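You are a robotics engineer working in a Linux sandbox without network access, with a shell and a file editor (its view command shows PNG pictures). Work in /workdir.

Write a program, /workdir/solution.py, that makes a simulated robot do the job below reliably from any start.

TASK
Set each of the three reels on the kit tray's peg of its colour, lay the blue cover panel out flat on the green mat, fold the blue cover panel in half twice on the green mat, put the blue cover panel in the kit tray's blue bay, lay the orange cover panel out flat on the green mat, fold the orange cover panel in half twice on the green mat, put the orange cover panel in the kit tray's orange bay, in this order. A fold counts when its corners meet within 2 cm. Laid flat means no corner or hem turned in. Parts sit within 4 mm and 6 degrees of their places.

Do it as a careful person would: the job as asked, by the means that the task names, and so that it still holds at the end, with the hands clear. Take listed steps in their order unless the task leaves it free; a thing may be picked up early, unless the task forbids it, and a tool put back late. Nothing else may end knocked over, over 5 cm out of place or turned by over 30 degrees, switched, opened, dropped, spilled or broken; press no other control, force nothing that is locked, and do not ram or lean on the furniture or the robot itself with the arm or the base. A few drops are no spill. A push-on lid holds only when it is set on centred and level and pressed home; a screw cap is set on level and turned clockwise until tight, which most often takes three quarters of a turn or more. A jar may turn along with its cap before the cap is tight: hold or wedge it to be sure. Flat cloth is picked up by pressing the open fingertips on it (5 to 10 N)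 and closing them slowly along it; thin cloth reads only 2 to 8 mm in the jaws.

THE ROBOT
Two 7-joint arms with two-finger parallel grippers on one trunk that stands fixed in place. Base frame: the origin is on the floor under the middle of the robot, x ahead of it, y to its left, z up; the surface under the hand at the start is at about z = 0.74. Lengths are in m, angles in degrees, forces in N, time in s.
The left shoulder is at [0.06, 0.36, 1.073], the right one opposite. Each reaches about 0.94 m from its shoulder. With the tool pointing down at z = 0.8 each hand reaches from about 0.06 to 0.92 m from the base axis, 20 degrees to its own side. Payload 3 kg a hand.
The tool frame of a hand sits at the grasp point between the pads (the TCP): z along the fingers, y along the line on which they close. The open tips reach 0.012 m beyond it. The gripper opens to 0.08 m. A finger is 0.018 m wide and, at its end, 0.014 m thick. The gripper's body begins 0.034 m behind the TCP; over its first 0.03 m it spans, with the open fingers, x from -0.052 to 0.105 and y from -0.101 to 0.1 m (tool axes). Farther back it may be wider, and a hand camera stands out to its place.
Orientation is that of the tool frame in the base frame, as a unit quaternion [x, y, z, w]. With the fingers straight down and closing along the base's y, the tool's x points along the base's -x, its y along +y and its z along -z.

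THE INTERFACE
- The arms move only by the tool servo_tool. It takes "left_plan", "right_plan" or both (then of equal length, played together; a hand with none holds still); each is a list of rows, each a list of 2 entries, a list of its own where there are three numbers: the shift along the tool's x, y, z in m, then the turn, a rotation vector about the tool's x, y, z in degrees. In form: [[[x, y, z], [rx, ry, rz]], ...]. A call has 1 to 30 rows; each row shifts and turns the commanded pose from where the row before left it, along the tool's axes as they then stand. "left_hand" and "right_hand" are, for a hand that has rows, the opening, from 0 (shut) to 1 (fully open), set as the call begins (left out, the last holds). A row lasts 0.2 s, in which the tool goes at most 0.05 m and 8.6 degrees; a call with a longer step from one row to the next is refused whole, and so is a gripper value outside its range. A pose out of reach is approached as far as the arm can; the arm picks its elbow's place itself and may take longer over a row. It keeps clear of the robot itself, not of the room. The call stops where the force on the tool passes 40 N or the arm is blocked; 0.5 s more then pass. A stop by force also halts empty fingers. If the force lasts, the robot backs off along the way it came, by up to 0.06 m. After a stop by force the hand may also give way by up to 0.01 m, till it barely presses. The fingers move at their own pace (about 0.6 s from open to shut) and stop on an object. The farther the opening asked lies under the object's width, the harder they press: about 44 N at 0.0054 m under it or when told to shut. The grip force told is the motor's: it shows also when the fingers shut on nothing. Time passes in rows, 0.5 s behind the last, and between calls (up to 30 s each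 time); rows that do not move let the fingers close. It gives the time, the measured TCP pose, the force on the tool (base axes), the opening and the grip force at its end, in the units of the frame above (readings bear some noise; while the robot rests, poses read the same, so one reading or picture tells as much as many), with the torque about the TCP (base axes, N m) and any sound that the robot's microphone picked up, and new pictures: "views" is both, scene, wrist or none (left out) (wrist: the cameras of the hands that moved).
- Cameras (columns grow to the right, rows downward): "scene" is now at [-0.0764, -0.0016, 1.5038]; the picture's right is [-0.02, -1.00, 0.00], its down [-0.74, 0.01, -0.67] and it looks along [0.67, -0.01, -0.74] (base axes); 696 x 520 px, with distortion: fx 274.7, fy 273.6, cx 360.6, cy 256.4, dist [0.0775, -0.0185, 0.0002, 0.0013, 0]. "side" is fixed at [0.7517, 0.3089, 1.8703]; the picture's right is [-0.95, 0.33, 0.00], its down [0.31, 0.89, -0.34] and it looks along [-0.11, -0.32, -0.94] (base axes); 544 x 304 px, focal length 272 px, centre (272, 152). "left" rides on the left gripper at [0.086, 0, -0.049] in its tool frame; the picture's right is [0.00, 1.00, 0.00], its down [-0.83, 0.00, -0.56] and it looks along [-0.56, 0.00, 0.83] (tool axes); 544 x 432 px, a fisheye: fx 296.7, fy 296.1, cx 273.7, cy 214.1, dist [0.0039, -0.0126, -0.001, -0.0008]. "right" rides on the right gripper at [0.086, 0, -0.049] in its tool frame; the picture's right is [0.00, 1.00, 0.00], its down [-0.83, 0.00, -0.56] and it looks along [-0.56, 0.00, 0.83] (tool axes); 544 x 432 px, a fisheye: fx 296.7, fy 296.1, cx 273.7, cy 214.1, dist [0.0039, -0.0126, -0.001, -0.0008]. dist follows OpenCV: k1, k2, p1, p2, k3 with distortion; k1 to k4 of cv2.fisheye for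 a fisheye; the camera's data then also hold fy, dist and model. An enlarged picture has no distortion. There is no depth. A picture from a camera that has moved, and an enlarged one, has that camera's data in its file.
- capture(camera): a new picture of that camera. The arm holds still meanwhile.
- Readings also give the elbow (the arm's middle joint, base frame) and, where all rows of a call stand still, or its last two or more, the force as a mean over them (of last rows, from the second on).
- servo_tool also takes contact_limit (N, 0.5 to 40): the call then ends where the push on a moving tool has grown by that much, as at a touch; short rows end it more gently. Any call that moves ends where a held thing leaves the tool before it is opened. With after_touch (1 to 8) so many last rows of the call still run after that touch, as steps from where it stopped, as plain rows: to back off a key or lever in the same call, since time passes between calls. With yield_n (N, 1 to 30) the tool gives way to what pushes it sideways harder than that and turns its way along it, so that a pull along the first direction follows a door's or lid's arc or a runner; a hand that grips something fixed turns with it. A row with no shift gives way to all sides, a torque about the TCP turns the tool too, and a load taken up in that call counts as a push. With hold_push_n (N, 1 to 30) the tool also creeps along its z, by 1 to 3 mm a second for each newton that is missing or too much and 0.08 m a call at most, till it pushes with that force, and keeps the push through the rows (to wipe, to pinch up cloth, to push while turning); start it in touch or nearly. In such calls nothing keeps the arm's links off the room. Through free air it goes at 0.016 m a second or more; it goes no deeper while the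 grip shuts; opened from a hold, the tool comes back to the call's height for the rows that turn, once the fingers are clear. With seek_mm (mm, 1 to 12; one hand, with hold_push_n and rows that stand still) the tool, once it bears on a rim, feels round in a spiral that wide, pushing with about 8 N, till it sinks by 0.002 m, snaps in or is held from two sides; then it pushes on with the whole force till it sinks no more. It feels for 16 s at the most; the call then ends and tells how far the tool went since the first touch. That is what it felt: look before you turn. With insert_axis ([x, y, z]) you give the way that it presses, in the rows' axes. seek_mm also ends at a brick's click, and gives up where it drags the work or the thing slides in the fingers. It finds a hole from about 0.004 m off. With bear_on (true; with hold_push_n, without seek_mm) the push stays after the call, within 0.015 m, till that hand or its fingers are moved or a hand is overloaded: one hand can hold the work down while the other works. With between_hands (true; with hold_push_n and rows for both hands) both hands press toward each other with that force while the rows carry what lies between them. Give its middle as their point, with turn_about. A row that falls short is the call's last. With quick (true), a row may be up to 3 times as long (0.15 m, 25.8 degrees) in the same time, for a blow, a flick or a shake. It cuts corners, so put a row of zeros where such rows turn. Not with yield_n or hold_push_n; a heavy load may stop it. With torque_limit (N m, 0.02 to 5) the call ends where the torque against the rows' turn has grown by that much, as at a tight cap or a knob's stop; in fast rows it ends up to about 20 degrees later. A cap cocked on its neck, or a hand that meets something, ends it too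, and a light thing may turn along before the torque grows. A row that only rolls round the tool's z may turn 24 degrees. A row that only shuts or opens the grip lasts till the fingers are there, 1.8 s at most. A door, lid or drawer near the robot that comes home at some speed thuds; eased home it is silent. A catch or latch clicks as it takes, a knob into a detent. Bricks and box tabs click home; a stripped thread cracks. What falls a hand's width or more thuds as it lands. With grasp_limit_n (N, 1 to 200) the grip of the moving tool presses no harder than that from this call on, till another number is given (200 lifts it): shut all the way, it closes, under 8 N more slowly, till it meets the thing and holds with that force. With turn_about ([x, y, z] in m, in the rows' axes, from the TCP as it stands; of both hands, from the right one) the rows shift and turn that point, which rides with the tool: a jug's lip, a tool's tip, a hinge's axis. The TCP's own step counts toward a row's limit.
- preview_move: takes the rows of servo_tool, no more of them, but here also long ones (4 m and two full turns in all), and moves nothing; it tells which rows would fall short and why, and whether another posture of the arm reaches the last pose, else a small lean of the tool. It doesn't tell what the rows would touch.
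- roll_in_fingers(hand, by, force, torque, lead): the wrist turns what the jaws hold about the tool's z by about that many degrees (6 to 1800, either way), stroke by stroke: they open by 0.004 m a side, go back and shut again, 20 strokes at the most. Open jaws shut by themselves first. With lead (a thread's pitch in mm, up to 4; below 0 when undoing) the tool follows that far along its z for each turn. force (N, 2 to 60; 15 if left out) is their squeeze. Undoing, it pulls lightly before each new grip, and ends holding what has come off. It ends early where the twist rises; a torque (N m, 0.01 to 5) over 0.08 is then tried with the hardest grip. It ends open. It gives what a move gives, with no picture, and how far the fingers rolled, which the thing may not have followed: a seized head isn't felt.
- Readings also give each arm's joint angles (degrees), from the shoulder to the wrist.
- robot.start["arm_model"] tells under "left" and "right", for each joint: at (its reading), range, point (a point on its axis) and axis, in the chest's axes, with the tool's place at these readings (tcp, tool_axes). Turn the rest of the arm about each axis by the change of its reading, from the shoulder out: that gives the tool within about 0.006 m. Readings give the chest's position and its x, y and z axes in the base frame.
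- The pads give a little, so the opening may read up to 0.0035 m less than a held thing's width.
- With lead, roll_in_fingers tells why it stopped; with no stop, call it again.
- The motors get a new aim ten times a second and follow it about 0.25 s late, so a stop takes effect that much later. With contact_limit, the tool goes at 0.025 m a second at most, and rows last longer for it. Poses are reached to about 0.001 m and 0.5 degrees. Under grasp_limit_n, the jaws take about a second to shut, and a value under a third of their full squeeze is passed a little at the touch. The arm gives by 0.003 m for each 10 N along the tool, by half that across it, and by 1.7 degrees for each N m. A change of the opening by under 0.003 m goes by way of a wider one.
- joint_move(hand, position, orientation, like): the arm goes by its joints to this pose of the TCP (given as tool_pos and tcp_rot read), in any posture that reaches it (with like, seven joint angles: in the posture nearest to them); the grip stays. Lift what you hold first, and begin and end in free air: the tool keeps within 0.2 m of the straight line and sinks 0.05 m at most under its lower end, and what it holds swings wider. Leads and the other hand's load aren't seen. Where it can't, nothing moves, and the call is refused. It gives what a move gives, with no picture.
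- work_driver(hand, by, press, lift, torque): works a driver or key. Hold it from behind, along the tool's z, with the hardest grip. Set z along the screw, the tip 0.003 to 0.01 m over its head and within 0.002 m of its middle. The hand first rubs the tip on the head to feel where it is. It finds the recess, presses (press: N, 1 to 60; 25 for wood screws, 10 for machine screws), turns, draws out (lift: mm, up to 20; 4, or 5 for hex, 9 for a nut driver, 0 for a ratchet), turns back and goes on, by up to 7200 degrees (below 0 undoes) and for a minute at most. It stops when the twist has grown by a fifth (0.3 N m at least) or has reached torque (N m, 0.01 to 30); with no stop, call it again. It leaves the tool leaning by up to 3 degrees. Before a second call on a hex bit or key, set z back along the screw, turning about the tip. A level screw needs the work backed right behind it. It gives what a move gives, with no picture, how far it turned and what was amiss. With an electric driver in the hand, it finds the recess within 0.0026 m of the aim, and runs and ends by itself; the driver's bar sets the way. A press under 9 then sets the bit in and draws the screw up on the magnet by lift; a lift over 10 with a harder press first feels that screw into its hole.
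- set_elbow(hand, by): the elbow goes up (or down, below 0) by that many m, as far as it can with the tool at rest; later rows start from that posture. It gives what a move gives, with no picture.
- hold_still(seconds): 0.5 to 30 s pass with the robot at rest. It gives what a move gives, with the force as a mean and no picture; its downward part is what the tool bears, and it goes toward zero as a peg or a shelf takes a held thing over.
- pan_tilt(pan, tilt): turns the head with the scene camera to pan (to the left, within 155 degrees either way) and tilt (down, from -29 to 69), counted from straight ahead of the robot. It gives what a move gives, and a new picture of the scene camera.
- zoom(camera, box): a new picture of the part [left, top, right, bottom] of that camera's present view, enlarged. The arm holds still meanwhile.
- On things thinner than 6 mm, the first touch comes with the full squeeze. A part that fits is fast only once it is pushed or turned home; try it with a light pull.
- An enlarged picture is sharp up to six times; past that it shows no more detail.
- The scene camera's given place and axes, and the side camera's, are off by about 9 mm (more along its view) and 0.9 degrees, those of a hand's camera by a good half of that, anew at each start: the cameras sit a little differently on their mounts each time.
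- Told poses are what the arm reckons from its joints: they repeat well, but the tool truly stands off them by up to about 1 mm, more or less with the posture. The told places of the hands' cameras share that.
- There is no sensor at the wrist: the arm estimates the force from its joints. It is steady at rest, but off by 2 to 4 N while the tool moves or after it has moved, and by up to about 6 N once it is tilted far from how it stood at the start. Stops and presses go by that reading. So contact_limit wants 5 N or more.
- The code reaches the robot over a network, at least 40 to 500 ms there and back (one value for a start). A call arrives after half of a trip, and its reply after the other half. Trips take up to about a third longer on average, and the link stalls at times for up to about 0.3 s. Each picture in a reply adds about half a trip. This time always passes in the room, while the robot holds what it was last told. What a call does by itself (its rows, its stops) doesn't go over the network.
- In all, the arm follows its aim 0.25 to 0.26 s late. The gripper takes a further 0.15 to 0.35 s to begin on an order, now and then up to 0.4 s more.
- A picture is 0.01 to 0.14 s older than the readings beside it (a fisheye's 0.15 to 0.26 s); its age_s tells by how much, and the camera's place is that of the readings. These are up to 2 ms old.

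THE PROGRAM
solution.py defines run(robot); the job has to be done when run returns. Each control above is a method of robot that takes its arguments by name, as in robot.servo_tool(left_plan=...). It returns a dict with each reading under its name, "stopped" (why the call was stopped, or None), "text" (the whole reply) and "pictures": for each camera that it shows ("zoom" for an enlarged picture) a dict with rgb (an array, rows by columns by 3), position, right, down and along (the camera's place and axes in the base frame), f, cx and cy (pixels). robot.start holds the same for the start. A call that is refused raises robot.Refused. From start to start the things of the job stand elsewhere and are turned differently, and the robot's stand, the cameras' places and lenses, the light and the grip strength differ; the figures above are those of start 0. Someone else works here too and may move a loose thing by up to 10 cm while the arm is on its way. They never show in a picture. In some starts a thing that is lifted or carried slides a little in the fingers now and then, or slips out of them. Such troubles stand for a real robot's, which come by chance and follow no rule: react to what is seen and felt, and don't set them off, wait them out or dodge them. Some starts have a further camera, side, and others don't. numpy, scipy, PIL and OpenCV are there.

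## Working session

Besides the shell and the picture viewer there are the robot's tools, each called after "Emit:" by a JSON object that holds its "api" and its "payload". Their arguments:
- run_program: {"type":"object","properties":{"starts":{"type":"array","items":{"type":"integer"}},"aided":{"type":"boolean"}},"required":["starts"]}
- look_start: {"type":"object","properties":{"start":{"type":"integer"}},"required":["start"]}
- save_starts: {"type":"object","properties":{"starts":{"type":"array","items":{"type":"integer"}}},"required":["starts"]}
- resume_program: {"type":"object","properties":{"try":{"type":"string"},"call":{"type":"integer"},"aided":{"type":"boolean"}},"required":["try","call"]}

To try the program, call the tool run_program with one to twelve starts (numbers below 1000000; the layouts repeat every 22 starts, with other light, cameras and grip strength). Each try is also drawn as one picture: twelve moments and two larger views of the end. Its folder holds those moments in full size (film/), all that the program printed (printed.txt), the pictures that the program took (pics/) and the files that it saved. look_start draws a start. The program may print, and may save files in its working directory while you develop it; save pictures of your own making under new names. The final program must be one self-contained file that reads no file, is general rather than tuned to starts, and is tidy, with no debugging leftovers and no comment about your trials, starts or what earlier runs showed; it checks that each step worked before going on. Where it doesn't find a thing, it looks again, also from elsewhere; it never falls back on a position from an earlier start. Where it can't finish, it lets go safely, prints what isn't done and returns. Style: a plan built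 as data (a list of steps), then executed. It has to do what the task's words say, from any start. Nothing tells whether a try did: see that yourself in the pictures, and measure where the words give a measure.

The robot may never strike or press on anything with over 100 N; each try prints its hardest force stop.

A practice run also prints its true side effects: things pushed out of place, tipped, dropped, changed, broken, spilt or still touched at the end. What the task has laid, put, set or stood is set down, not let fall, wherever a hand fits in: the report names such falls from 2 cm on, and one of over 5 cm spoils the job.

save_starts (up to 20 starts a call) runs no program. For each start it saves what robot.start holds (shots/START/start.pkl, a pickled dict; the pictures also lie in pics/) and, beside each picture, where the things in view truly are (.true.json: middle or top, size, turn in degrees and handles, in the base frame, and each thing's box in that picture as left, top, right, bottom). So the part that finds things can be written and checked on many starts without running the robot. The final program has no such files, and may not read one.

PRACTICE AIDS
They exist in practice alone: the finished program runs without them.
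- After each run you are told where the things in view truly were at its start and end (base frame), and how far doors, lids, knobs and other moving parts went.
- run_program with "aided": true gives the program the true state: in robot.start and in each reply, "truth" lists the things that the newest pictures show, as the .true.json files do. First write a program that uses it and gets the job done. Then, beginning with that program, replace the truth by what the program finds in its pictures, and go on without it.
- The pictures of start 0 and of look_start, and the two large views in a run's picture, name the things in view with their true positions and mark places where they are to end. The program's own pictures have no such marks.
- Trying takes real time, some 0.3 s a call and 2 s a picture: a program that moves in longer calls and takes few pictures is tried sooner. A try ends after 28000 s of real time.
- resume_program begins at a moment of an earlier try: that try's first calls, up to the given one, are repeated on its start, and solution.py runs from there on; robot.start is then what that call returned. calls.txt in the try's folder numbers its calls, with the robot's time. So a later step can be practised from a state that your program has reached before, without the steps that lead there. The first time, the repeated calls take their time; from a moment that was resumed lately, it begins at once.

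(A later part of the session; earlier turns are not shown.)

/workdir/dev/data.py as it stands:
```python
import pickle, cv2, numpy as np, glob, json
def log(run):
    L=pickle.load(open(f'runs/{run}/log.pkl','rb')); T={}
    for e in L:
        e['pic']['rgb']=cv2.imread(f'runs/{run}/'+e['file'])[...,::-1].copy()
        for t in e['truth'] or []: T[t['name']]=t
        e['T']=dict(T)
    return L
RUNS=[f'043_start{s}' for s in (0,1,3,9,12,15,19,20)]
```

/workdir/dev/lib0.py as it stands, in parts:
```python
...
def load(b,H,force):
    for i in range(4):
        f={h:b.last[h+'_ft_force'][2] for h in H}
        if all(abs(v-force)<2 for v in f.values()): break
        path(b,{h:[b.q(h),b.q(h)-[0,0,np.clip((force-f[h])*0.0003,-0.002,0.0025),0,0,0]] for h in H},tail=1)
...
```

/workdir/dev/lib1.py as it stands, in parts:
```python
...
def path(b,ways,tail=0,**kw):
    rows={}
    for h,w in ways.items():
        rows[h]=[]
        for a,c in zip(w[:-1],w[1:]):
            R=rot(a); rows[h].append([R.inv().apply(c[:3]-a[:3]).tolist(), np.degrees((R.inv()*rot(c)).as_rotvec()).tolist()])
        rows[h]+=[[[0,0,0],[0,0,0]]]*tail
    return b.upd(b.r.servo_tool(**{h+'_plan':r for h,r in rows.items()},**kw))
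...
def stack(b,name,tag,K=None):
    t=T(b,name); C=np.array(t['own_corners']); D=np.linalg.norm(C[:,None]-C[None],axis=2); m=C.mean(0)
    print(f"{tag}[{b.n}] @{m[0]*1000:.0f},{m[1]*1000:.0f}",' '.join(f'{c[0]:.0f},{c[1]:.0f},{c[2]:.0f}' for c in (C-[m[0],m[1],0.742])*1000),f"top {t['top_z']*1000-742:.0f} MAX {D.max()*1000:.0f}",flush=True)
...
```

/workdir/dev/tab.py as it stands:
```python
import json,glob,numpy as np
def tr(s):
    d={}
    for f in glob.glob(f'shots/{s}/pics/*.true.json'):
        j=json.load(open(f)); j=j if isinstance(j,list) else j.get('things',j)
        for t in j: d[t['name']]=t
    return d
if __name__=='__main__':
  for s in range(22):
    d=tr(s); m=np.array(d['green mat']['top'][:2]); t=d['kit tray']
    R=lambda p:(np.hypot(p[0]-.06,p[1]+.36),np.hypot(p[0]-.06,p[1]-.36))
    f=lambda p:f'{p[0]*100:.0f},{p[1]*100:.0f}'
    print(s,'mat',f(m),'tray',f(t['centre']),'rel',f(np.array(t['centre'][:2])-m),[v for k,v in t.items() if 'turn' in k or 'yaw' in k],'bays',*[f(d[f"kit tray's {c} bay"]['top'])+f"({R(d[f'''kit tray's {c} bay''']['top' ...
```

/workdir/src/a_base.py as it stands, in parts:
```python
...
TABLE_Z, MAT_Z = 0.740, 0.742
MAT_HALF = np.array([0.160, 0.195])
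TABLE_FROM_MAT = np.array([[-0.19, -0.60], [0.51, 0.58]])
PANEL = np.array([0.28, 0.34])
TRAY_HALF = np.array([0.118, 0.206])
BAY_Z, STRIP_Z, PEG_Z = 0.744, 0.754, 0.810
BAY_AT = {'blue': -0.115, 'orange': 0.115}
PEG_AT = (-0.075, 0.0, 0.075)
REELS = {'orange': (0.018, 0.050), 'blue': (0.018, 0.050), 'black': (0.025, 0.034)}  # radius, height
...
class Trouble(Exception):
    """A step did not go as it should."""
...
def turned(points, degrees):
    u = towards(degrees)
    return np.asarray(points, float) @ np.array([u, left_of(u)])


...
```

View /workdir/dev/s.png

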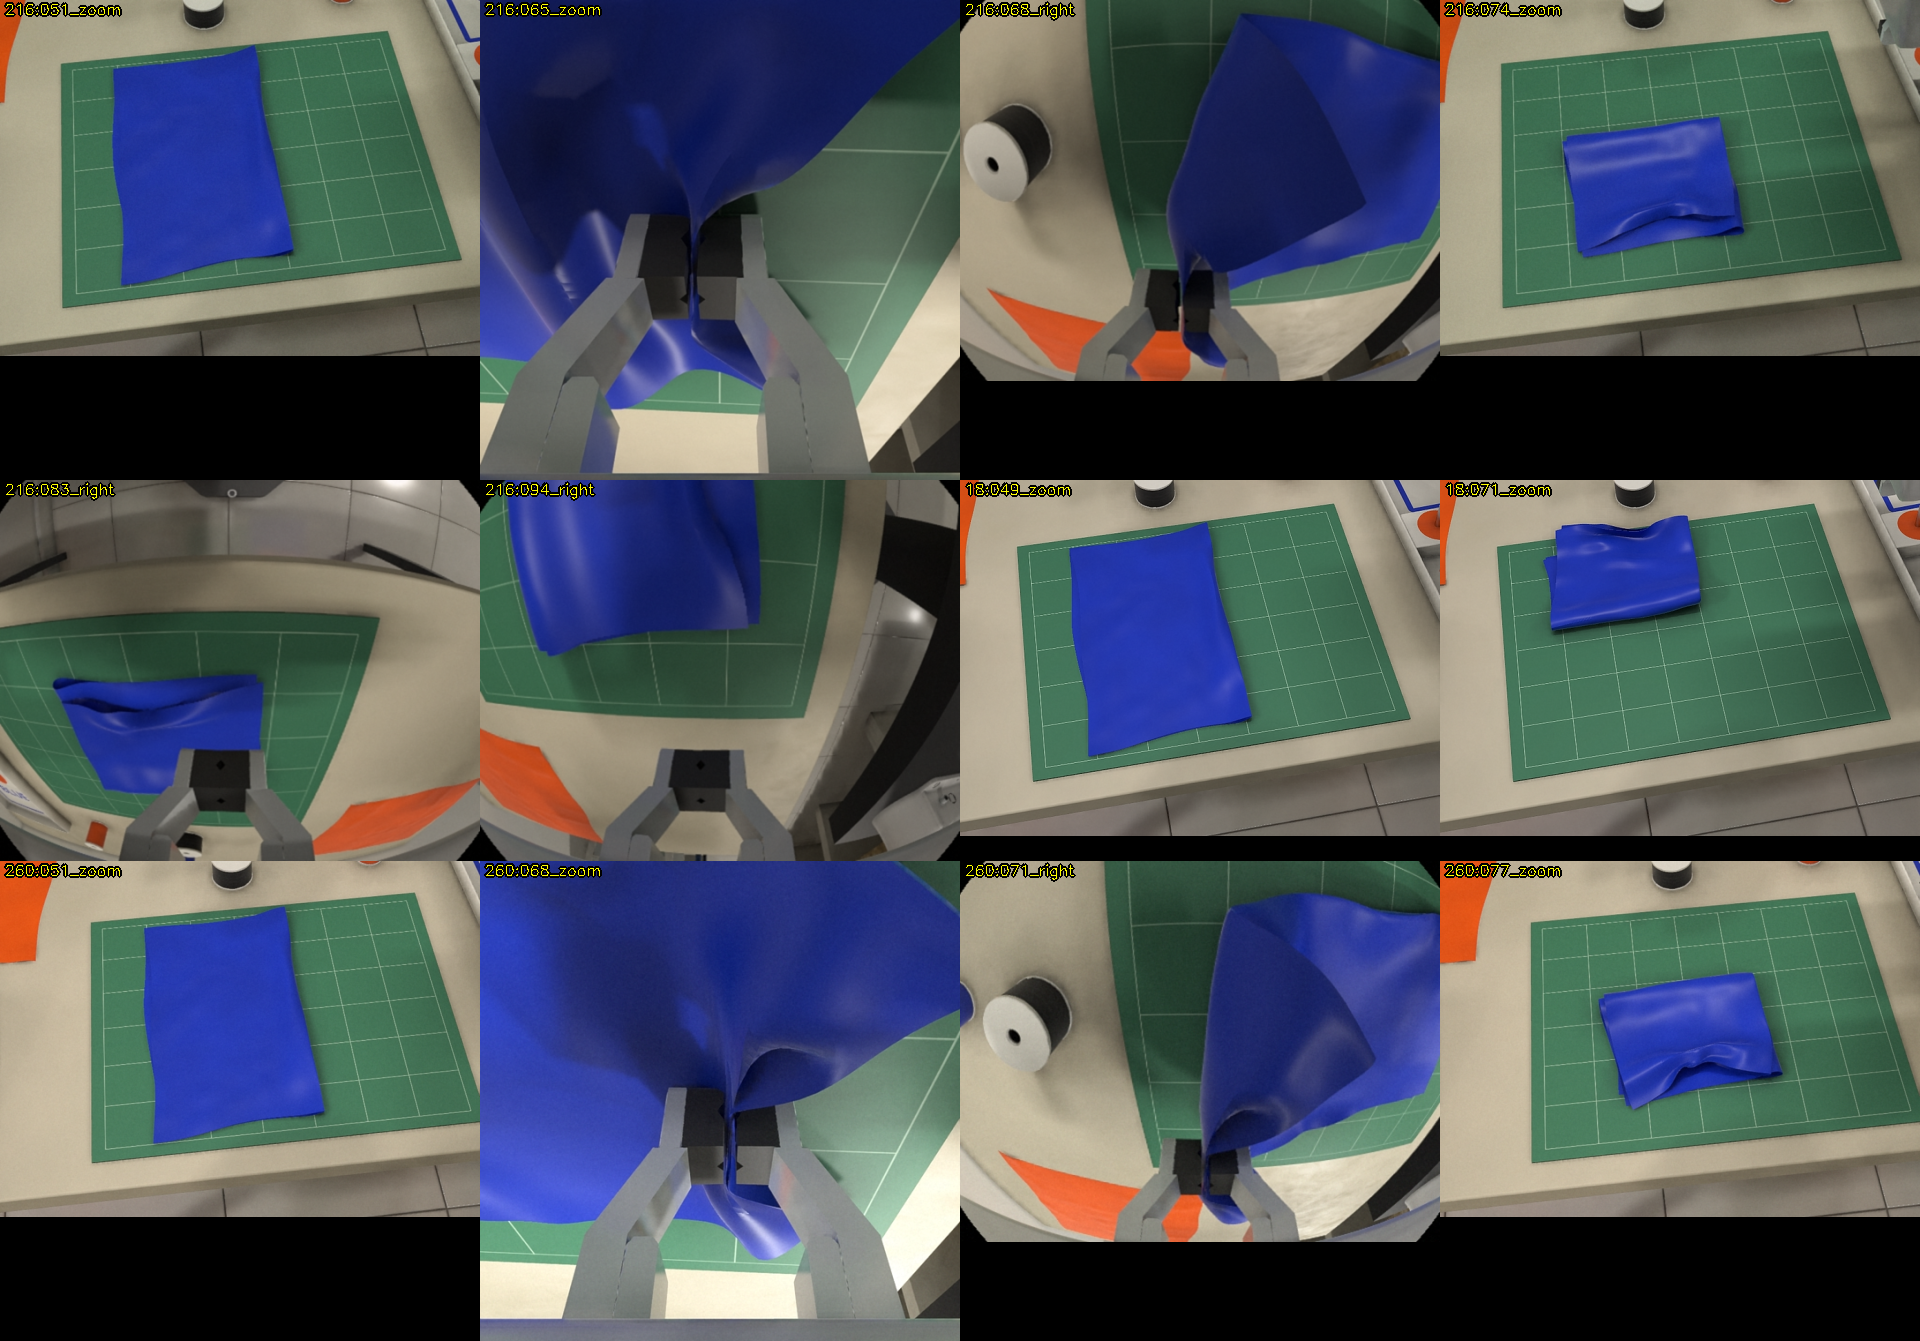

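```bash
cd /workdir && cat > dev/t1.py <<'EOF'
import sys; sys.path.insert(0,'dev')
from data import *; from cam import *
import tab
np.set_printoptions(precision=2,suppress=True,linewidth=200)
def sc(rgb):
    rgb=np.asarray(rgb,float); return (1.5*rgb-0.5*rgb.sum(-1,keepdims=True))/(rgb.sum(-1,keepdims=True)+30)
for s in sorted(map(int,__import__('os').listdir('shots'))):
    d=tab.tr(s); m=np.array(d['green mat']['top']); out=[]
    for cam in ('scene','left','right'):
        p=load(f'shots/{s}/pics/000_{cam}.png'); S=sc(cv2.blur(p['rgb'],(3,3)))
        f=lambda k,t: (np.percentile(S[...,k][S[...,k]>t],[10,50]).round(2).tolist() if (S[...,k]>t).sum()>300 else None)
        g=(S.max(-1)<0.12)&(p['rgb'].sum(-1)>350)
        out.append((f(0,.25),f(1,.07),f(2,.12),np.percentile(S[g],98,axis=0).round(2).tolist()))
    print(s,*out[0],'|',*out[1])
EOF
python3 dev/t1.py; cat runs/042_start216/pics/065_zoom.json; cat runs/042_start216/pics/068_right.json
```

```text
0 [0.33, 0.44] [0.11, 0.12] [0.35, 0.46] [0.01, 0.01, 0.02] | [0.42, 0.44] [0.11, 0.13] [0.35, 0.45] [0.01, 0.02, 0.04]
1 [0.42, 0.45] [0.1, 0.12] [0.36, 0.45] [0.02, 0.01, 0.02] | [0.4, 0.45] [0.11, 0.12] [0.17, 0.28] [0.05, 0.02, 0.0]
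2 [0.43, 0.48] [0.11, 0.12] [0.33, 0.42] [0.06, 0.01, -0.01] | [0.47, 0.49] [0.11, 0.12] [0.28, 0.37] [0.07, 0.01, -0.02]
3 [0.41, 0.47] [0.1, 0.12] [0.32, 0.43] [0.04, 0.02, 0.0] | [0.4, 0.45] [0.11, 0.12] [0.27, 0.36] [0.04, 0.02, 0.01]
4 [0.41, 0.5] [0.11, 0.12] [0.33, 0.4] [0.07, 0.01, -0.01] | [0.46, 0.48] [0.11, 0.13] [0.28, 0.38] [0.05, 0.02, -0.01]
5 [0.42, 0.47] [0.12, 0.13] [0.3, 0.41] [0.05, 0.02, -0.01] | [0.45, 0.48] [0.12, 0.13] [0.29, 0.37] [0.06, 0.02, -0.01]
6 [0.39, 0.46] [0.11, 0.13] [0.34, 0.42] [0.04, 0.02, 0.0] | [0.46, 0.48] [0.11, 0.13] [0.29, 0.37] [0.06, 0.02, -0.01]
7 [0.43, 0.47] [0.11, 0.12] [0.36, 0.43] [0.05, 0.01, 0.0] | [0.31, 0.42] [0.11, 0.12] [0.18, 0.32] [0.02, 0.02, 0.02]
8 [0.4, 0.49] [0.11, 0.12] [0.35, 0.42] [0.06, 0.01, -0.01] | [0.47, 0.49] [0.11, 0.12] [0.28, 0.39] [0.05, 0.01, -0.01]
9 [0.43, 0.47] [0.12, 0.13] [0.35, 0.41] [0.06, 0.02, -0.01] | [0.43, 0.47] [0.12, 0.13] [0.28, 0.36] [0.05, 0.02, -0.01]
10 [0.43, 0.48] [0.11, 0.13] [0.34, 0.41] [0.06, 0.01, -0.02] | [0.44, 0.47] [0.11, 0.13] [0.3, 0.36] [0.05, 0.02, -0.0]
11 [0.42, 0.45] [0.1, 0.11] [0.28, 0.46] [0.03, 0.01, 0.02] | [0.39, 0.43] [0.11, 0.12] [0.28, 0.35] [0.01, 0.01, 0.05]
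12 [0.4, 0.43] [0.11, 0.13] [0.34, 0.46] [0.01, 0.02, 0.02] | [0.4, 0.44] [0.11, 0.12] [0.25, 0.33] [0.03, 0.02, 0.02]
13 [0.4, 0.46] [0.11, 0.12] [0.35, 0.44] [0.04, 0.02, 0.0] | [0.44, 0.46] [0.11, 0.12] [0.35, 0.42] [0.03, 0.02, -0.0]
14 [0.42, 0.46] [0.11, 0.12] [0.35, 0.44] [0.03, 0.01, 0.01] | [0.45, 0.46] [0.11, 0.13] [0.32, 0.4] [0.03, 0.02, 0.02]
15 [0.38, 0.45] [0.1, 0.12] [0.32, 0.44] [0.03, 0.02, 0.01] | [0.4, 0.43] [0.11, 0.12] [0.29, 0.4] [0.01, 0.12, 0.03]
16 [0.42, 0.48] [0.12, 0.13] [0.28, 0.41] [0.06, 0.02, -0.01] | [0.43, 0.46] [0.12, 0.13] [0.29, 0.4] [0.04, 0.02, 0.0]
17 [0.44, 0.48] [0.11, 0.12] [0.36, 0.42] [0.05, 0.02, -0.01] | [0.41, 0.46] [0.11, 0.12] [0.28, 0.39] [0.03, 0.02, 0.01]
18 [0.44, 0.47] [0.11, 0.12] [0.38, 0.43] [0.05, 0.01, -0.0] | [0.36, 0.45] [0.11, 0.12] [0.21, 0.31] [0.04, 0.02, 0.01]
19 [0.42, 0.46] [0.11, 0.12] [0.34, 0.43] [0.04, 0.01, 0.01] | [0.43, 0.46] [0.11, 0.12] [0.26, 0.36] [0.04, 0.02, 0.01]
20 [0.38, 0.47] [0.12, 0.13] [0.34, 0.42] [0.04, 0.02, -0.01] | [0.45, 0.47] [0.12, 0.13] [0.32, 0.4] [0.04, 0.02, -0.0]
21 [0.41, 0.45] [0.12, 0.13] [0.35, 0.43] [0.03, 0.02, 0.0] | [0.4, 0.44] [0.12, 0.13] [0.28, 0.39] [0.03, 0.02, 0.02]
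22 [0.35, 0.49] [0.11, 0.12] [0.33, 0.44] [0.03, 0.0, -0.01] | [0.46, 0.48] [0.11, 0.12] [0.26, 0.38] [0.06, 0.1, -0.01]
23 [0.43, 0.47] [0.11, 0.13] [0.34, 0.42] [0.05, 0.02, 0.0] | [0.44, 0.49] [0.11, 0.12] [0.26, 0.32] [0.07, 0.01, -0.02]
40 [0.42, 0.47] [0.12, 0.13] [0.35, 0.42] [0.05, 0.02, -0.01] | [0.4, 0.46] [0.11, 0.13] [0.24, 0.32] [0.05, 0.02, -0.0]
62 [0.44, 0.46] [0.11, 0.12] [0.38, 0.44] [0.04, 0.01, 0.0] | [0.39, 0.44] [0.11, 0.12] [0.29, 0.38] [0.02, 0.02, 0.03]
84 [0.43, 0.46] [0.12, 0.13] [0.37, 0.42] [0.04, 0.02, 0.0] | [0.43, 0.46] [0.12, 0.13] [0.28, 0.35] [0.05, 0.04, -0.01]
106 [0.42, 0.49] [0.11, 0.12] [0.35, 0.41] [0.07, 0.01, -0.01] | [0.46, 0.48] [0.11, 0.12] [0.26, 0.36] [0.06, 0.11, -0.0]
128 [0.42, 0.46] [0.11, 0.12] [0.36, 0.44] [0.04, 0.02, 0.01] | [0.39, 0.45] [0.11, 0.12] [0.27, 0.36] [0.03, 0.02, 0.02]
150 [0.42, 0.44] [0.11, 0.12] [0.39, 0.45] [0.02, 0.01, 0.03] | [0.41, 0.45] [0.11, 0.12] [0.28, 0.36] [0.03, 0.01, 0.02]
172 [0.42, 0.46] [0.12, 0.13] [0.36, 0.43] [0.04, 0.02, -0.0] | [0.36, 0.44] [0.12, 0.13] [0.24, 0.31] [0.03, 0.02, 0.01]
194 [0.44, 0.49] [0.12, 0.13] [0.34, 0.39] [0.08, 0.02, -0.04] | [0.43, 0.48] [0.11, 0.13] [0.21, 0.28] [0.07, 0.02, -0.03]
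216 [0.42, 0.47] [0.12, 0.13] [0.36, 0.42] [0.04, 0.02, -0.01] | [0.47, 0.5] [0.11, 0.12] [0.26, 0.35] [0.07, 0.01, -0.03]
238 [0.43, 0.48] [0.11, 0.12] [0.37, 0.42] [0.05, 0.02, 0.0] | [0.46, 0.48] [0.12, 0.13] [0.27, 0.36] [0.06, 0.02, -0.02]
260 [0.43, 0.47] [0.11, 0.13] [0.36, 0.41] [0.05, 0.01, -0.0] | [0.44, 0.46] [0.12, 0.13] [0.3, 0.37] [0.05, 0.02, -0.0]
{"position": [0.396, -0.1178, 0.8042], "right": [-0.9995, -0.0036, -0.0321], "down": [-0.0211, 0.827, 0.5619], "along": [0.0245, 0.5622, -0.8267], "f": 410.3, "cx": 275.8, "cy": 111.2, "age_s": 0.25}{"position": [0.5996, -0.1209, 0.8764], "right": [-1.0, -0.0074, 0.0029], "down": [-0.0044, 0.828, 0.5607], "along": [-0.0065, 0.5607, -0.828], "f": 296.7, "cx": 273.7, "cy": 214.1, "fy": 296.1, "dist": [0.0039, -0.0126, -0.001, -0.0008], "model": "fisheye", "age_s": 0.23}
```

```bash
cd /workdir && cat > src/b_eyes.py <<'EOF'


class View:
    """A picture and the geometry of its camera, whose mounting error (shift, turn) is taken out."""

    def __init__(self, picture, error):
        self.picture = picture
        self.told = np.array([picture['right'], picture['down'], picture['along']], float)
        self.place = picture['position'] + error[:3] @ self.told
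        self.axes = Rotation.from_rotvec(error[3:]).as_matrix() @ self.told

    def pixels(self, points):
        """Column and row of each point; far outside the picture for those that the lens cannot see."""
        p = self.picture
        x, y, z = np.moveaxis((points - self.place) @ self.axes.T, -1, 0)
        aside = np.hypot(x, y) + 1e-12
        angle = np.arctan2(aside, z)
        k = p.get('dist', np.zeros(5))
        if p.get('model') == 'fisheye':
            gain = angle * np.polyval([*k[3::-1], 1], angle ** 2)
        else:
            slope = np.tan(np.minimum(angle, 1.1))
            gain = slope * np.polyval([k[1], k[0], 1], slope ** 2)
        spots = np.stack([p['cx'] + p['f'] * gain * x / aside, p['cy'] + p.get('fy', p['f']) * gain * y / aside], -1)
        return np.where(angle[..., None] < 1.05, spots, -1e4)

    def colours(self, points):
        spots = self.pixels(points).astype(np.float32)
        return cv2.remap(self.picture['rgb'], spots[..., 0], spots[..., 1], cv2.INTER_LINEAR).astype(np.float32)

    def onto(self, points, z):
        """Where the lines of sight through these points meet the level z."""
        rays = np.asarray(points) - self.place
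        return self.place[:2] + rays[..., :2] * (z - self.place[2]) / rays[..., 2:]


class Chart:
    """A level rectangle of the room as a view shows it, straightened: columns along x, rows along y."""

    def __init__(self, view, low, high, z, grain):
        self.low, self.grain = np.asarray(low, float), grain
        xs, ys = (np.arange(a, b, grain) for a, b in zip(low, high))
        self.xy = np.stack(np.meshgrid(xs, ys), -1)
        self.rgb = view.colours(at_height(self.xy, z))
        self.bright = self.rgb.mean(-1)

    def disc(self, across):
        return cv2.getStructuringElement(cv2.MORPH_ELLIPSE, (2 * round(across / self.grain / 2) + 1,) * 2)

    def mask(self, colour):
        return tinted(self.rgb, colour).astype(np.uint8)

    def opened(self, mask, across):
        """Without whatever is narrower than that."""
        return cv2.morphologyEx(mask, cv2.MORPH_OPEN, self.disc(across))

    def closed(self, mask, across):
        return cv2.morphologyEx(mask, cv2.MORPH_CLOSE, self.disc(across))

    def outlines(self, mask):
        """The rims of the mask's patches, the largest first."""
        rims = cv2.findContours(mask, cv2.RETR_EXTERNAL, cv2.CHAIN_APPROX_NONE)[0]
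        return [self.low + self.grain * rim[:, 0] for rim in sorted(rims, key=cv2.contourArea, reverse=True)]


def at_height(xy, z):
    xy = np.asarray(xy, float)
    return np.concatenate([xy, np.broadcast_to(z, xy.shape[:-1])[..., None]], -1)


def tinted(rgb, colour):
    """Which pixels have that colour, in any light."""
    total = rgb.sum(-1)
    if colour == 'black':
        return (total > 0) & (rgb.max(-1) < 75) & (np.ptp(rgb, axis=-1) < 18)
    channel, least = {'orange': (0, 0.22), 'green': (1, 0.065), 'blue': (2, 0.13)}[colour]
    return 1.5 * rgb[..., channel] - 0.5 * total > least * (total + 30)


def find_mat(view, low, high):
    """The mat's middle, from its near, far and right edges; a panel may hide the left one."""
    chart = Chart(view, low, high, MAT_Z, 0.002)
    green = chart.xy[chart.opened(chart.closed(chart.mask('green'), 0.004), 0.008) > 0]
    if len(green) < 2000:
        raise Trouble('the green mat is not to be seen')
    green = green[np.all(np.abs(green - np.median(green, 0)) < 2 * MAT_HALF, 1)]
    return np.array([(green[:, 0].min() + green[:, 0].max()) / 2, green[:, 1].min() + MAT_HALF[1]])


def grid_marks(view, near):
    """Points on the mat's printed lines: where each seems to be, across which axis its line lies, and how far out."""
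    middle = find_mat(view, near - MAT_HALF - 0.06, near + MAT_HALF + 0.06)
    chart = Chart(view, middle - MAT_HALF - 0.01, middle + MAT_HALF + 0.01, MAT_Z, 0.001)
    bare = cv2.erode(chart.closed(chart.mask('green'), 0.005), chart.disc(0.010)) > 0
    marks = []
    for axis in (0, 1):
        blur = lambda wide: cv2.GaussianBlur(chart.bright, (0, 0), sigmaX=(wide, 4)[axis], sigmaY=(4, wide)[axis])
        ridge = blur(1.0) / (blur(2.5) + 5) - 1
        before, after = np.roll(ridge, 1, 1 - axis), np.roll(ridge, -1, 1 - axis)
        crest = bare & (ridge > 0.015) & (ridge > before) & (ridge >= after) & (np.indices(ridge.shape)[axis] % 8 == 0)
        xy = chart.xy[crest]
        xy[:, axis] += chart.grain * (after - before)[crest] / (2 * (2 * ridge - before - after)[crest])
        lines = middle[axis] + MAT_LINES[axis]
        nearest = np.abs(xy[:, axis, None] - lines).argmin(1)
        marks += [(*p, axis, MAT_LINES[axis][i]) for p, i in zip(xy, nearest) if abs(p[axis] - lines[i]) < 0.014]
    return np.reshape(marks, (-1, 4))


def calibrate(sightings, mat):
    """The mat's middle and each camera's mounting error, from (camera, picture, grid marks) of several views."""
    cameras = sorted({camera for camera, _, _ in sightings})
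    spread = np.tile([0.006] * 3 + [0.012] * 3, len(cameras))

    def misfit(guess):
        errors = dict(zip(cameras, guess[2:].reshape(-1, 6)))
        parts = [guess[2:] / spread * 0.5]
        for camera, picture, marks in sightings:
            view = View(picture, errors[camera])
            rays = (at_height(marks[:, :2], MAT_Z) - picture['position']) @ view.told.T @ view.axes
            off = view.onto(view.place + rays, MAT_Z) - guess[:2]
            parts.append((np.where(marks[:, 2], off[:, 1], off[:, 0]) - marks[:, 3]) / 0.001)
        return np.concatenate(parts)

    guess = np.concatenate([mat, np.zeros_like(spread)])
    for loss in ('soft_l1', 'cauchy'):
        fit = least_squares(misfit, guess, loss=loss, f_scale=0.7, x_scale=0.01)
        guess = fit.x
    if np.median(np.abs(fit.fun)) > 0.8:
        raise Trouble("the cameras do not agree on the mat's grid")
    return guess[:2], dict(zip(cameras, guess[2:].reshape(-1, 6)))
EOF
python3 - <<'EOF'
import re
s=open('/workdir/src/a_base.py').read()
s=s.replace("BAY_Z, STRIP_Z, PEG_Z = 0.744, 0.754, 0.810","BAY_Z, STRIP_Z, PEG_Z = 0.744, 0.766, 0.810")
s=s.replace("PEG_AT = (-0.075, 0.0, 0.075)","PEG_AT = {'blue': -0.078, 'black': 0.0, 'orange': 0.078}")
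s=s.replace("TABLE_FROM_MAT","MAT_LINES = np.linspace(-0.148, 0.148, 7), np.linspace(-0.183, 0.183, 8)\nTABLE_FROM_MAT")
open('/workdir/src/a_base.py','w').write(s)
EOF
cat > dev/sol.py <<'EOF'
import glob as _g
for _f in sorted(_g.glob('/workdir/src/[a-z]_*.py')): exec(compile(open(_f).read(),_f,'exec'))
np.set_printoptions(precision=1,suppress=True,linewidth=200)
EOF
cat > dev/t2.py <<'EOF'
import sys,time; sys.path.insert(0,'dev')
from data import *; from sol import *
Z=np.zeros(6); CAL={}
for r in RUNS:
    L=log(r); m=np.array(L[0]['T']['green mat']['top'][:2]); t0=time.time()
    mat=find_mat(View(L[0]['pic'],Z),(0.2,-0.5),(1.0,0.5))
    S=[(e['cam'],e['pic'],grid_marks(View(e['pic'],Z),mat)) for e in (L[3],L[4],L[5],L[7])]
    M,E=calibrate(S,mat); CAL[r]=(M,E)
    print(r,(mat-m)*1000,(M-m)*1000,[len(s[2]) for s in S],{k:v*1000 for k,v in E.items()},round(time.time()-t0,1))
    for e in L[3:8]:
        k=grid_marks(View(e['pic'],E[e['cam']]),M) if e is not L[6] else None
        if k is None: continue
        d=(np.where(k[:,2],k[:,1]-M[1],k[:,0]-M[0])-k[:,3])*1000; print('   ',e['cam'],np.percentile(d,[5,25,50,75,95]),end='')
    print()
pickle.dump(CAL,open('dev/cal.pkl','wb'))
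EOF
python3 dev/t2.py
```

```text
043_start0 [-17.   2.] [ 0.5 -1. ] [499, 363, 169, 121] {'left': array([-8.1, -0.4, -3.4,  6. ,  6.7,  8.8]), 'right': array([-1.7,  0.1, -1.5,  1.4, 10.1,  3.8]), 'scene': array([  3.3,  -8.7, -14.5,  -5.4,   4.6, -11.4])} 0.4
    scene [-0.1 -0.   0.   0.1  0.2]    left [-0.3 -0.1  0.   0.1  0.3]    right [-0.3 -0.1  0.   0.1  0.2]    right [-0.4 -0.1  0.   0.1  0.2]
043_start1 [-15.  10.] [1.3 0.5] [419, 66, 73, 50] {'left': array([  0.7,  -0.9, -12.8,   8.3,  -0.5,   6.9]), 'right': array([ -3.8,  -2.6,   4.1,   4.1,  12.2, -11. ]), 'scene': array([  6. , -10.4,  -4.5,  -4.1,   3.3,  -4.2])} 0.4
    scene [-0.1  0.   0.1  0.1  0.2]    left [-0.4 -0.2 -0.   0.   0.2]    right [-0.4 -0.1 -0.   0.1  0.4]    right [-0.7 -0.3 -0.1  0.2  0.7]
043_start3 [ 13. -10.] [-0.7 -1.5] [179, 132, 139, 88] {'left': array([-4.2, -3.2,  1.8, 11.1, -4.1, -3.8]), 'right': array([ 2.5,  0.8,  1.3,  2.4, -3.7,  0.9]), 'scene': array([-4. ,  8.3, -7.5,  2.5,  6.1,  6.1])} 0.3
    scene [-0.2 -0.1  0.   0.1  0.2]    left [-0.2 -0.1 -0.   0.1  0.2]    right [-0.2 -0.1 -0.   0.1  0.2]    right [-0.4 -0.1 -0.   0.1  0.3]
043_start9 [-9. 14.] [1.  0.2] [499, 409, 54, 26] {'left': array([ 5.9, -3.2, -3.4,  9.5, -4.2, -0.4]), 'right': array([ 3. ,  3.9, -8.6, -6.9, -3.4, -3.1]), 'scene': array([  2.4,  -0.7, -18.8,  -7.4, -10.2, -11. ])} 0.4
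    scene [-0.2 -0.1 -0.   0.1  0.2]    left [-0.3 -0.1  0.   0.1  0.4]    right [-0.2 -0.1  0.   0.1  0.2]    right [-0.4 -0.2 -0.1  0.1  0.4]
043_start12 [ 9. -4.] [ 0.1 -1.9] [534, 126, 129, 97] {'left': array([ 1.9, -1.6,  7.1, 11.2,  4.7, -5.4]), 'right': array([ 3.2,  6.8, -3.7, -2.3, -3.9, -4. ]), 'scene': array([ 2.4,  1.7, -3.3,  4.3,  2.1,  9.2])} 0.3
    scene [-0.1 -0.1 -0.   0.   0.1]    left [-0.2 -0.1 -0.   0.1  0.2]    right [-0.5 -0.2  0.   0.2  0.5]    right [-0.5 -0.2  0.   0.3  0.7]
043_start15 [ 8. 14.] [ 0.2 -0.5] [293, 209, 206, 190] {'left': array([-0.7,  2.3,  2.3,  1.2, -0.3,  2.9]), 'right': array([ 5.4,  0.2, -1.1,  4. ,  0.9,  5. ]), 'scene': array([ -4. ,   2.9, -25.4,   3.6, -11.3,  11.9])} 0.3
    scene [-0.2 -0.1 -0.1 -0.   0.1]    left [-0.2 -0.   0.   0.1  0.2]    right [-0.3 -0.1  0.   0.1  0.3]    right [-0.3 -0.1 -0.   0.1  0.1]
043_start19 [14. 16.] [ 0.6 -0.8] [445, 405, 313, 269] {'left': array([-1.2, -4.4,  2.8,  7.2,  5.7, -6.8]), 'right': array([ 3.6,  4.8,  2.5, -5.9, -0.7, -3.9]), 'scene': array([  9.6,   1.3, -18.4,   8.7,  -3. ,   7. ])} 0.3
    scene [-0.3 -0.1 -0.   0.1  0.1]    left [-0.3 -0.1  0.   0.1  0.3]    right [-0.5 -0.2 -0.   0.2  0.5]    right [-0.7 -0.2 -0.   0.2  0.5]
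043_start20 [-7. -6.] [ 0.6 -0.6] [490, 208, 293, 236] {'left': array([  6.6,   4.5,   0.3,   0.4,  -5.7, -13.4]), 'right': array([ 6. ,  4.9, -2.9,  2. , -6.4, -4.7]), 'scene': array([ -0.7, -10.7,   1.5,   5. ,   5.8,  -2.9])} 0.3
    scene [-0.1 -0.   0.   0.1  0.2]    left [-0.2 -0.1 -0.   0.1  0.2]    right [-0.3 -0.1 -0.   0.1  0.4]    right [-0.4 -0.1 -0.   0.1  0.3]
```

```bash
cd /workdir && python3 - <<'EOF'
s=open('/workdir/src/b_eyes.py').read()
s=s.replace("""        crest = bare & (ridge > 0.015) & (ridge > before) & (ridge >= after) & (np.indices(ridge.shape)[axis] % 8 == 0)
""","""        crest = bare & (ridge > 0.003 + 4 * np.median(np.abs(ridge[bare]))) & (ridge > before) & (ridge >= after)
        crest &= np.indices(ridge.shape)[axis] % 8 == 0
""")
open('/workdir/src/b_eyes.py','w').write(s)
EOF
python3 dev/t2.py | cut -c1-200
cat > dev/t3.py <<'EOF'
import sys,time; sys.path.insert(0,'dev')
from data import *; from sol import *
CAL=pickle.load(open('dev/cal.pkl','rb')); ims=[]
r='043_start3'; L=log(r); M,E=CAL[r]
for i,z in ((5,.746),(5,.768),(2,.746),(2,.768),(7,.768),(21,.768)):
    e=L[i]; t=e['T']['kit tray']; v=View(e['pic'],E[e['cam']])
    g=np.stack(np.meshgrid(np.arange(-.14,.14,.0005),np.arange(-.23,.23,.0005)),-1)
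    im=v.colours(at_height(turned(g,t['yaw'])+t['centre'][:2],z)).astype(np.uint8)
    for k in range(-14,15): im[::10,280+k*20]=(0,255,0) if k%5==0 else (0,120,0)
    for k in range(-22,23): im[460+k*20,::10]=(0,255,0) if k%5==0 else (0,120,0)
    ims.append(im)
print(t)
cv2.imwrite('dev/s.png',np.hstack(ims[:4])[...,::-1])
EOF
python3 dev/t3.py
```

```text
043_start0 [-17.   2.] [-17.   2.] [0, 0, 0, 0] {'left': array([0., 0., 0., 0., 0., 0.]), 'right': array([0., 0., 0., 0., 0., 0.]), 'scene': array([0., 0., 0., 0., 0., 0.])} 0.2Traceback (most recent call last):
  File "/workdir/dev/t2.py", line 13, in <module>
    d=(np.where(k[:,2],k[:,1]-M[1],k[:,0]-M[0])-k[:,3])*1000; print('   ',e['cam'],np.percentile(d,[5,25,50,75,95]),end='')
                                                                                   ~~~~~~~~~~~~~^^^^^^^^^^^^^^^^^^^
    return _quantile_unchecked(
        a, q, axis, out, overwrite_input, method, keepdims, weights)
    return _ureduce(a,
                    func=_quantile_ureduce_func,
    ...<5 lines>...
                    overwrite_input=overwrite_input,
                    method=method)
    r = func(a, **kwargs)
    result = _quantile(arr,
                       quantiles=q,
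    ...<2 lines>...
                       out=out,
                       weights=wgt)
    slices_having_nans = np.isnan(arr[-1, ...])
                                  ~~~^^^^^^^^^
IndexError: index -1 is out of bounds for axis 0 with size 0
Traceback (most recent call last):
  File "/workdir/dev/t3.py", line 9, in <module>
    for k in range(-14,15): im[::10,280+k*20]=(0,255,0) if k%5==0 else (0,120,0)
                            ~~^^^^^^^^^^^^^^^
IndexError: index 560 is out of bounds for axis 1 with size 560
```

View /workdir/dev/s.png

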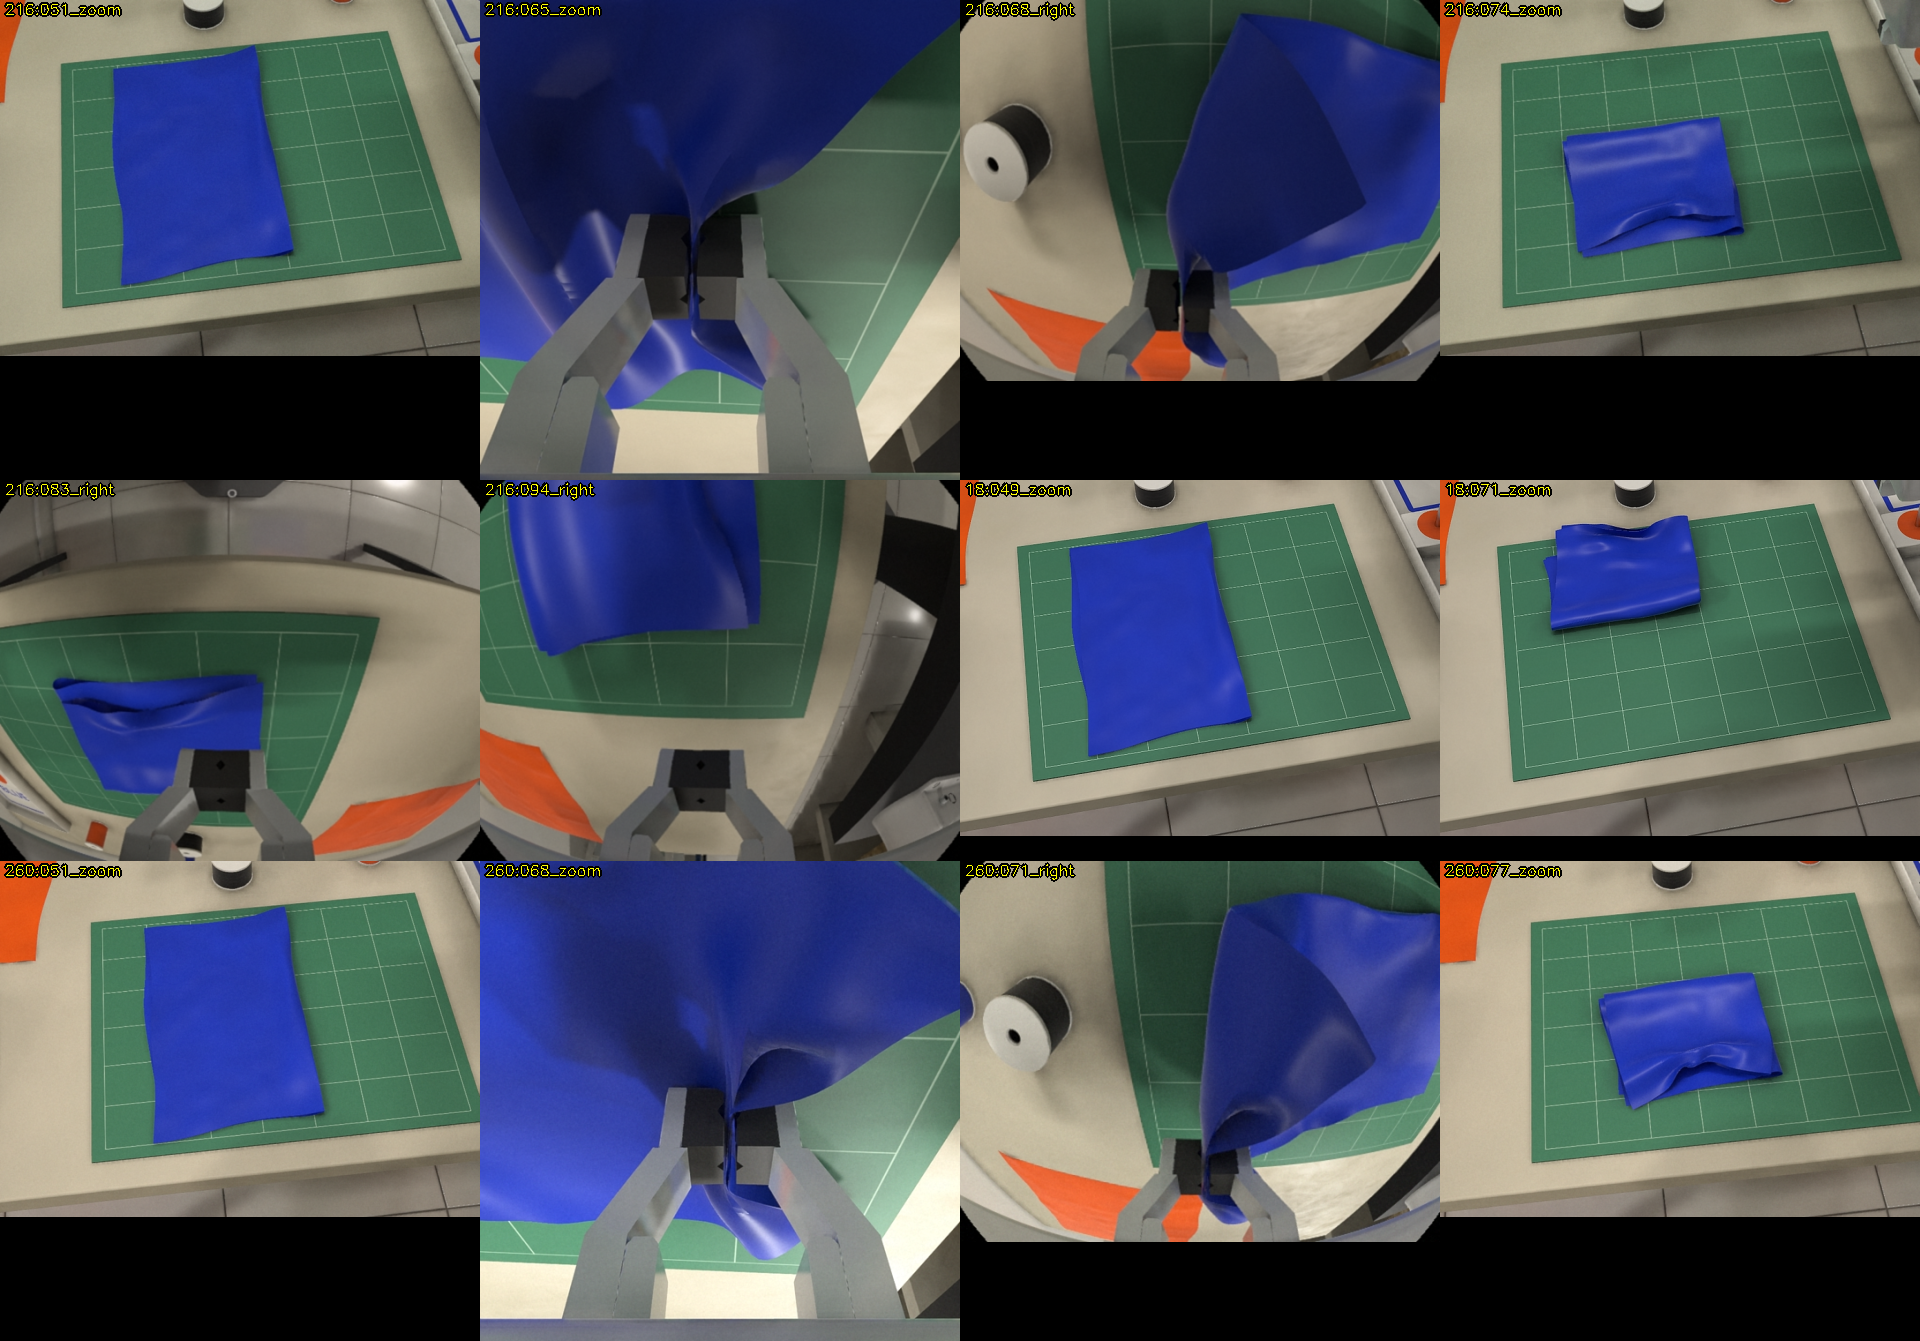

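```bash
cd /workdir && rm -f dev/s.png && sed -i 's|ridge = blur(1.0) / (blur(2.5) + 5) - 1|ridge = (blur(1.0) + 5) / (blur(2.5) + 5) - 1|' src/b_eyes.py && python3 dev/t2.py | cut -c1-170 && sed -i 's/range(-14,15)/range(-13,14)/' dev/t3.py && python3 dev/t3.py
```

```text
043_start0 [-17.   2.] [ 0.6 -0.9] [528, 524, 497, 486] {'left': array([-8. , -0.4, -3.4,  6. ,  6.8,  8.8]), 'right': array([-2.5, -0.8, -1.8,  4.7,  7.8,  2.4]), 'scene
    scene [-0.1 -0.   0.   0.1  0.2]    left [-0.8 -0.1  0.   0.2  0.7]    right [-0.5 -0.2 -0.   0.2  0.5]    right [-0.7 -0.1  0.   0.1  0.3]
043_start1 [-15.  10.] [1.2 0.2] [473, 332, 436, 431] {'left': array([  0.7,   0. , -12.5,   6.4,  -0.2,   7.3]), 'right': array([ -5.7,  -2.3,   3.8,   2.9,   6.8, -10.7
    scene [-5.4 -0.   0.   0.1  0.2]    left [-0.5 -0.2 -0.   0.1  0.4]    right [-0.8 -0.3  0.   0.3  0.9]    right [-0.7 -0.3 -0.   0.3  0.6]
043_start3 [ 13. -10.] [-0.6 -1.5] [211, 188, 183, 203] {'left': array([-4.3, -3.3,  1.8, 11.5, -4.6, -4. ]), 'right': array([ 1.4,  0.8,  1.2,  2.8, -7. , -1.3]), 'scene
    scene [-8.3 -0.1  0.   0.1  0.3]    left [-0.2 -0.1 -0.   0.1  0.6]    right [-0.4 -0.1 -0.   0.1  0.5]    right [-0.5 -0.1 -0.   0.2  0.4]
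043_start9 [-9. 14.] [1.1 0.1] [530, 515, 512, 478] {'left': array([ 6.2, -3.3, -3.4, 10.2, -3.6,  0. ]), 'right': array([ 3.9,  1.9, -8.8, -0.2, -0.4, -1.7]), 'scene': a
    scene [-0.2 -0.1 -0.   0.1  0.2]    left [-0.5 -0.1  0.   0.2  0.5]    right [-0.5 -0.1  0.   0.1  0.5]    right [-0.5 -0.1  0.   0.1  0.5]
043_start12 [ 9. -4.] [-0.2 -1.9] [579, 524, 495, 509] {'left': array([ 1.4, -1.2,  7.2,  9.6,  4. , -5.7]), 'right': array([ 3.8,  5.3, -4. ,  3.2, -2.4, -3. ]), 'scene'
    scene [-0.1 -0.1 -0.   0.   0.1]    left [-0.5 -0.1 -0.   0.1  0.4]    right [-0.7 -0.3  0.   0.3  0.7]    right [-0.9 -0.3  0.   0.3  0.8]
043_start15 [ 8. 14.] [ 0.1 -0.5] [311, 303, 272, 262] {'left': array([-0.6,  2.4,  2.3,  1.1, -0.3,  3.6]), 'right': array([ 5.4,  0. , -1.2,  4.5,  0.8,  5. ]), 'scene'
    scene [-0.2 -0.1 -0.1 -0.   0.1]    left [-0.3 -0.1  0.   0.1  0.4]    right [-0.5 -0.1  0.   0.1  0.4]    right [-0.5 -0.1 -0.   0.1  0.2]
043_start19 [14. 16.] [ 0.6 -0.7] [490, 489, 448, 444] {'left': array([-1.2, -4.5,  2.7,  7.4,  5.9, -6.6]), 'right': array([ 3.4,  4. ,  2.3, -2.9, -1.3, -3.9]), 'scene'
    scene [-0.3 -0.1 -0.1  0.1  0.2]    left [-0.4 -0.1  0.   0.1  0.7]    right [-0.6 -0.3 -0.   0.2  0.7]    right [-0.7 -0.4  0.   0.3  0.9]
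043_start20 [-7. -6.] [ 0.6 -0.6] [547, 480, 492, 494] {'left': array([  6.5,   4.6,   0.3,  -0.1,  -5.9, -13.6]), 'right': array([ 6. ,  5. , -2.9,  1.4, -6.5, -4.8]), '
    scene [-0.1 -0.   0.   0.1  0.3]    left [-0.6 -0.1  0.   0.1  0.6]    right [-0.5 -0.2 -0.   0.1  0.6]    right [-0.6 -0.2 -0.   0.2  0.5]
{'name': 'kit tray', 'centre': [0.548, -0.21, 0.777], 'size': [0.236, 0.412, 0.07], 'yaw': -4.0, 'tilt': 0, 'foot_top_z': [0.742, 0.812]}
```

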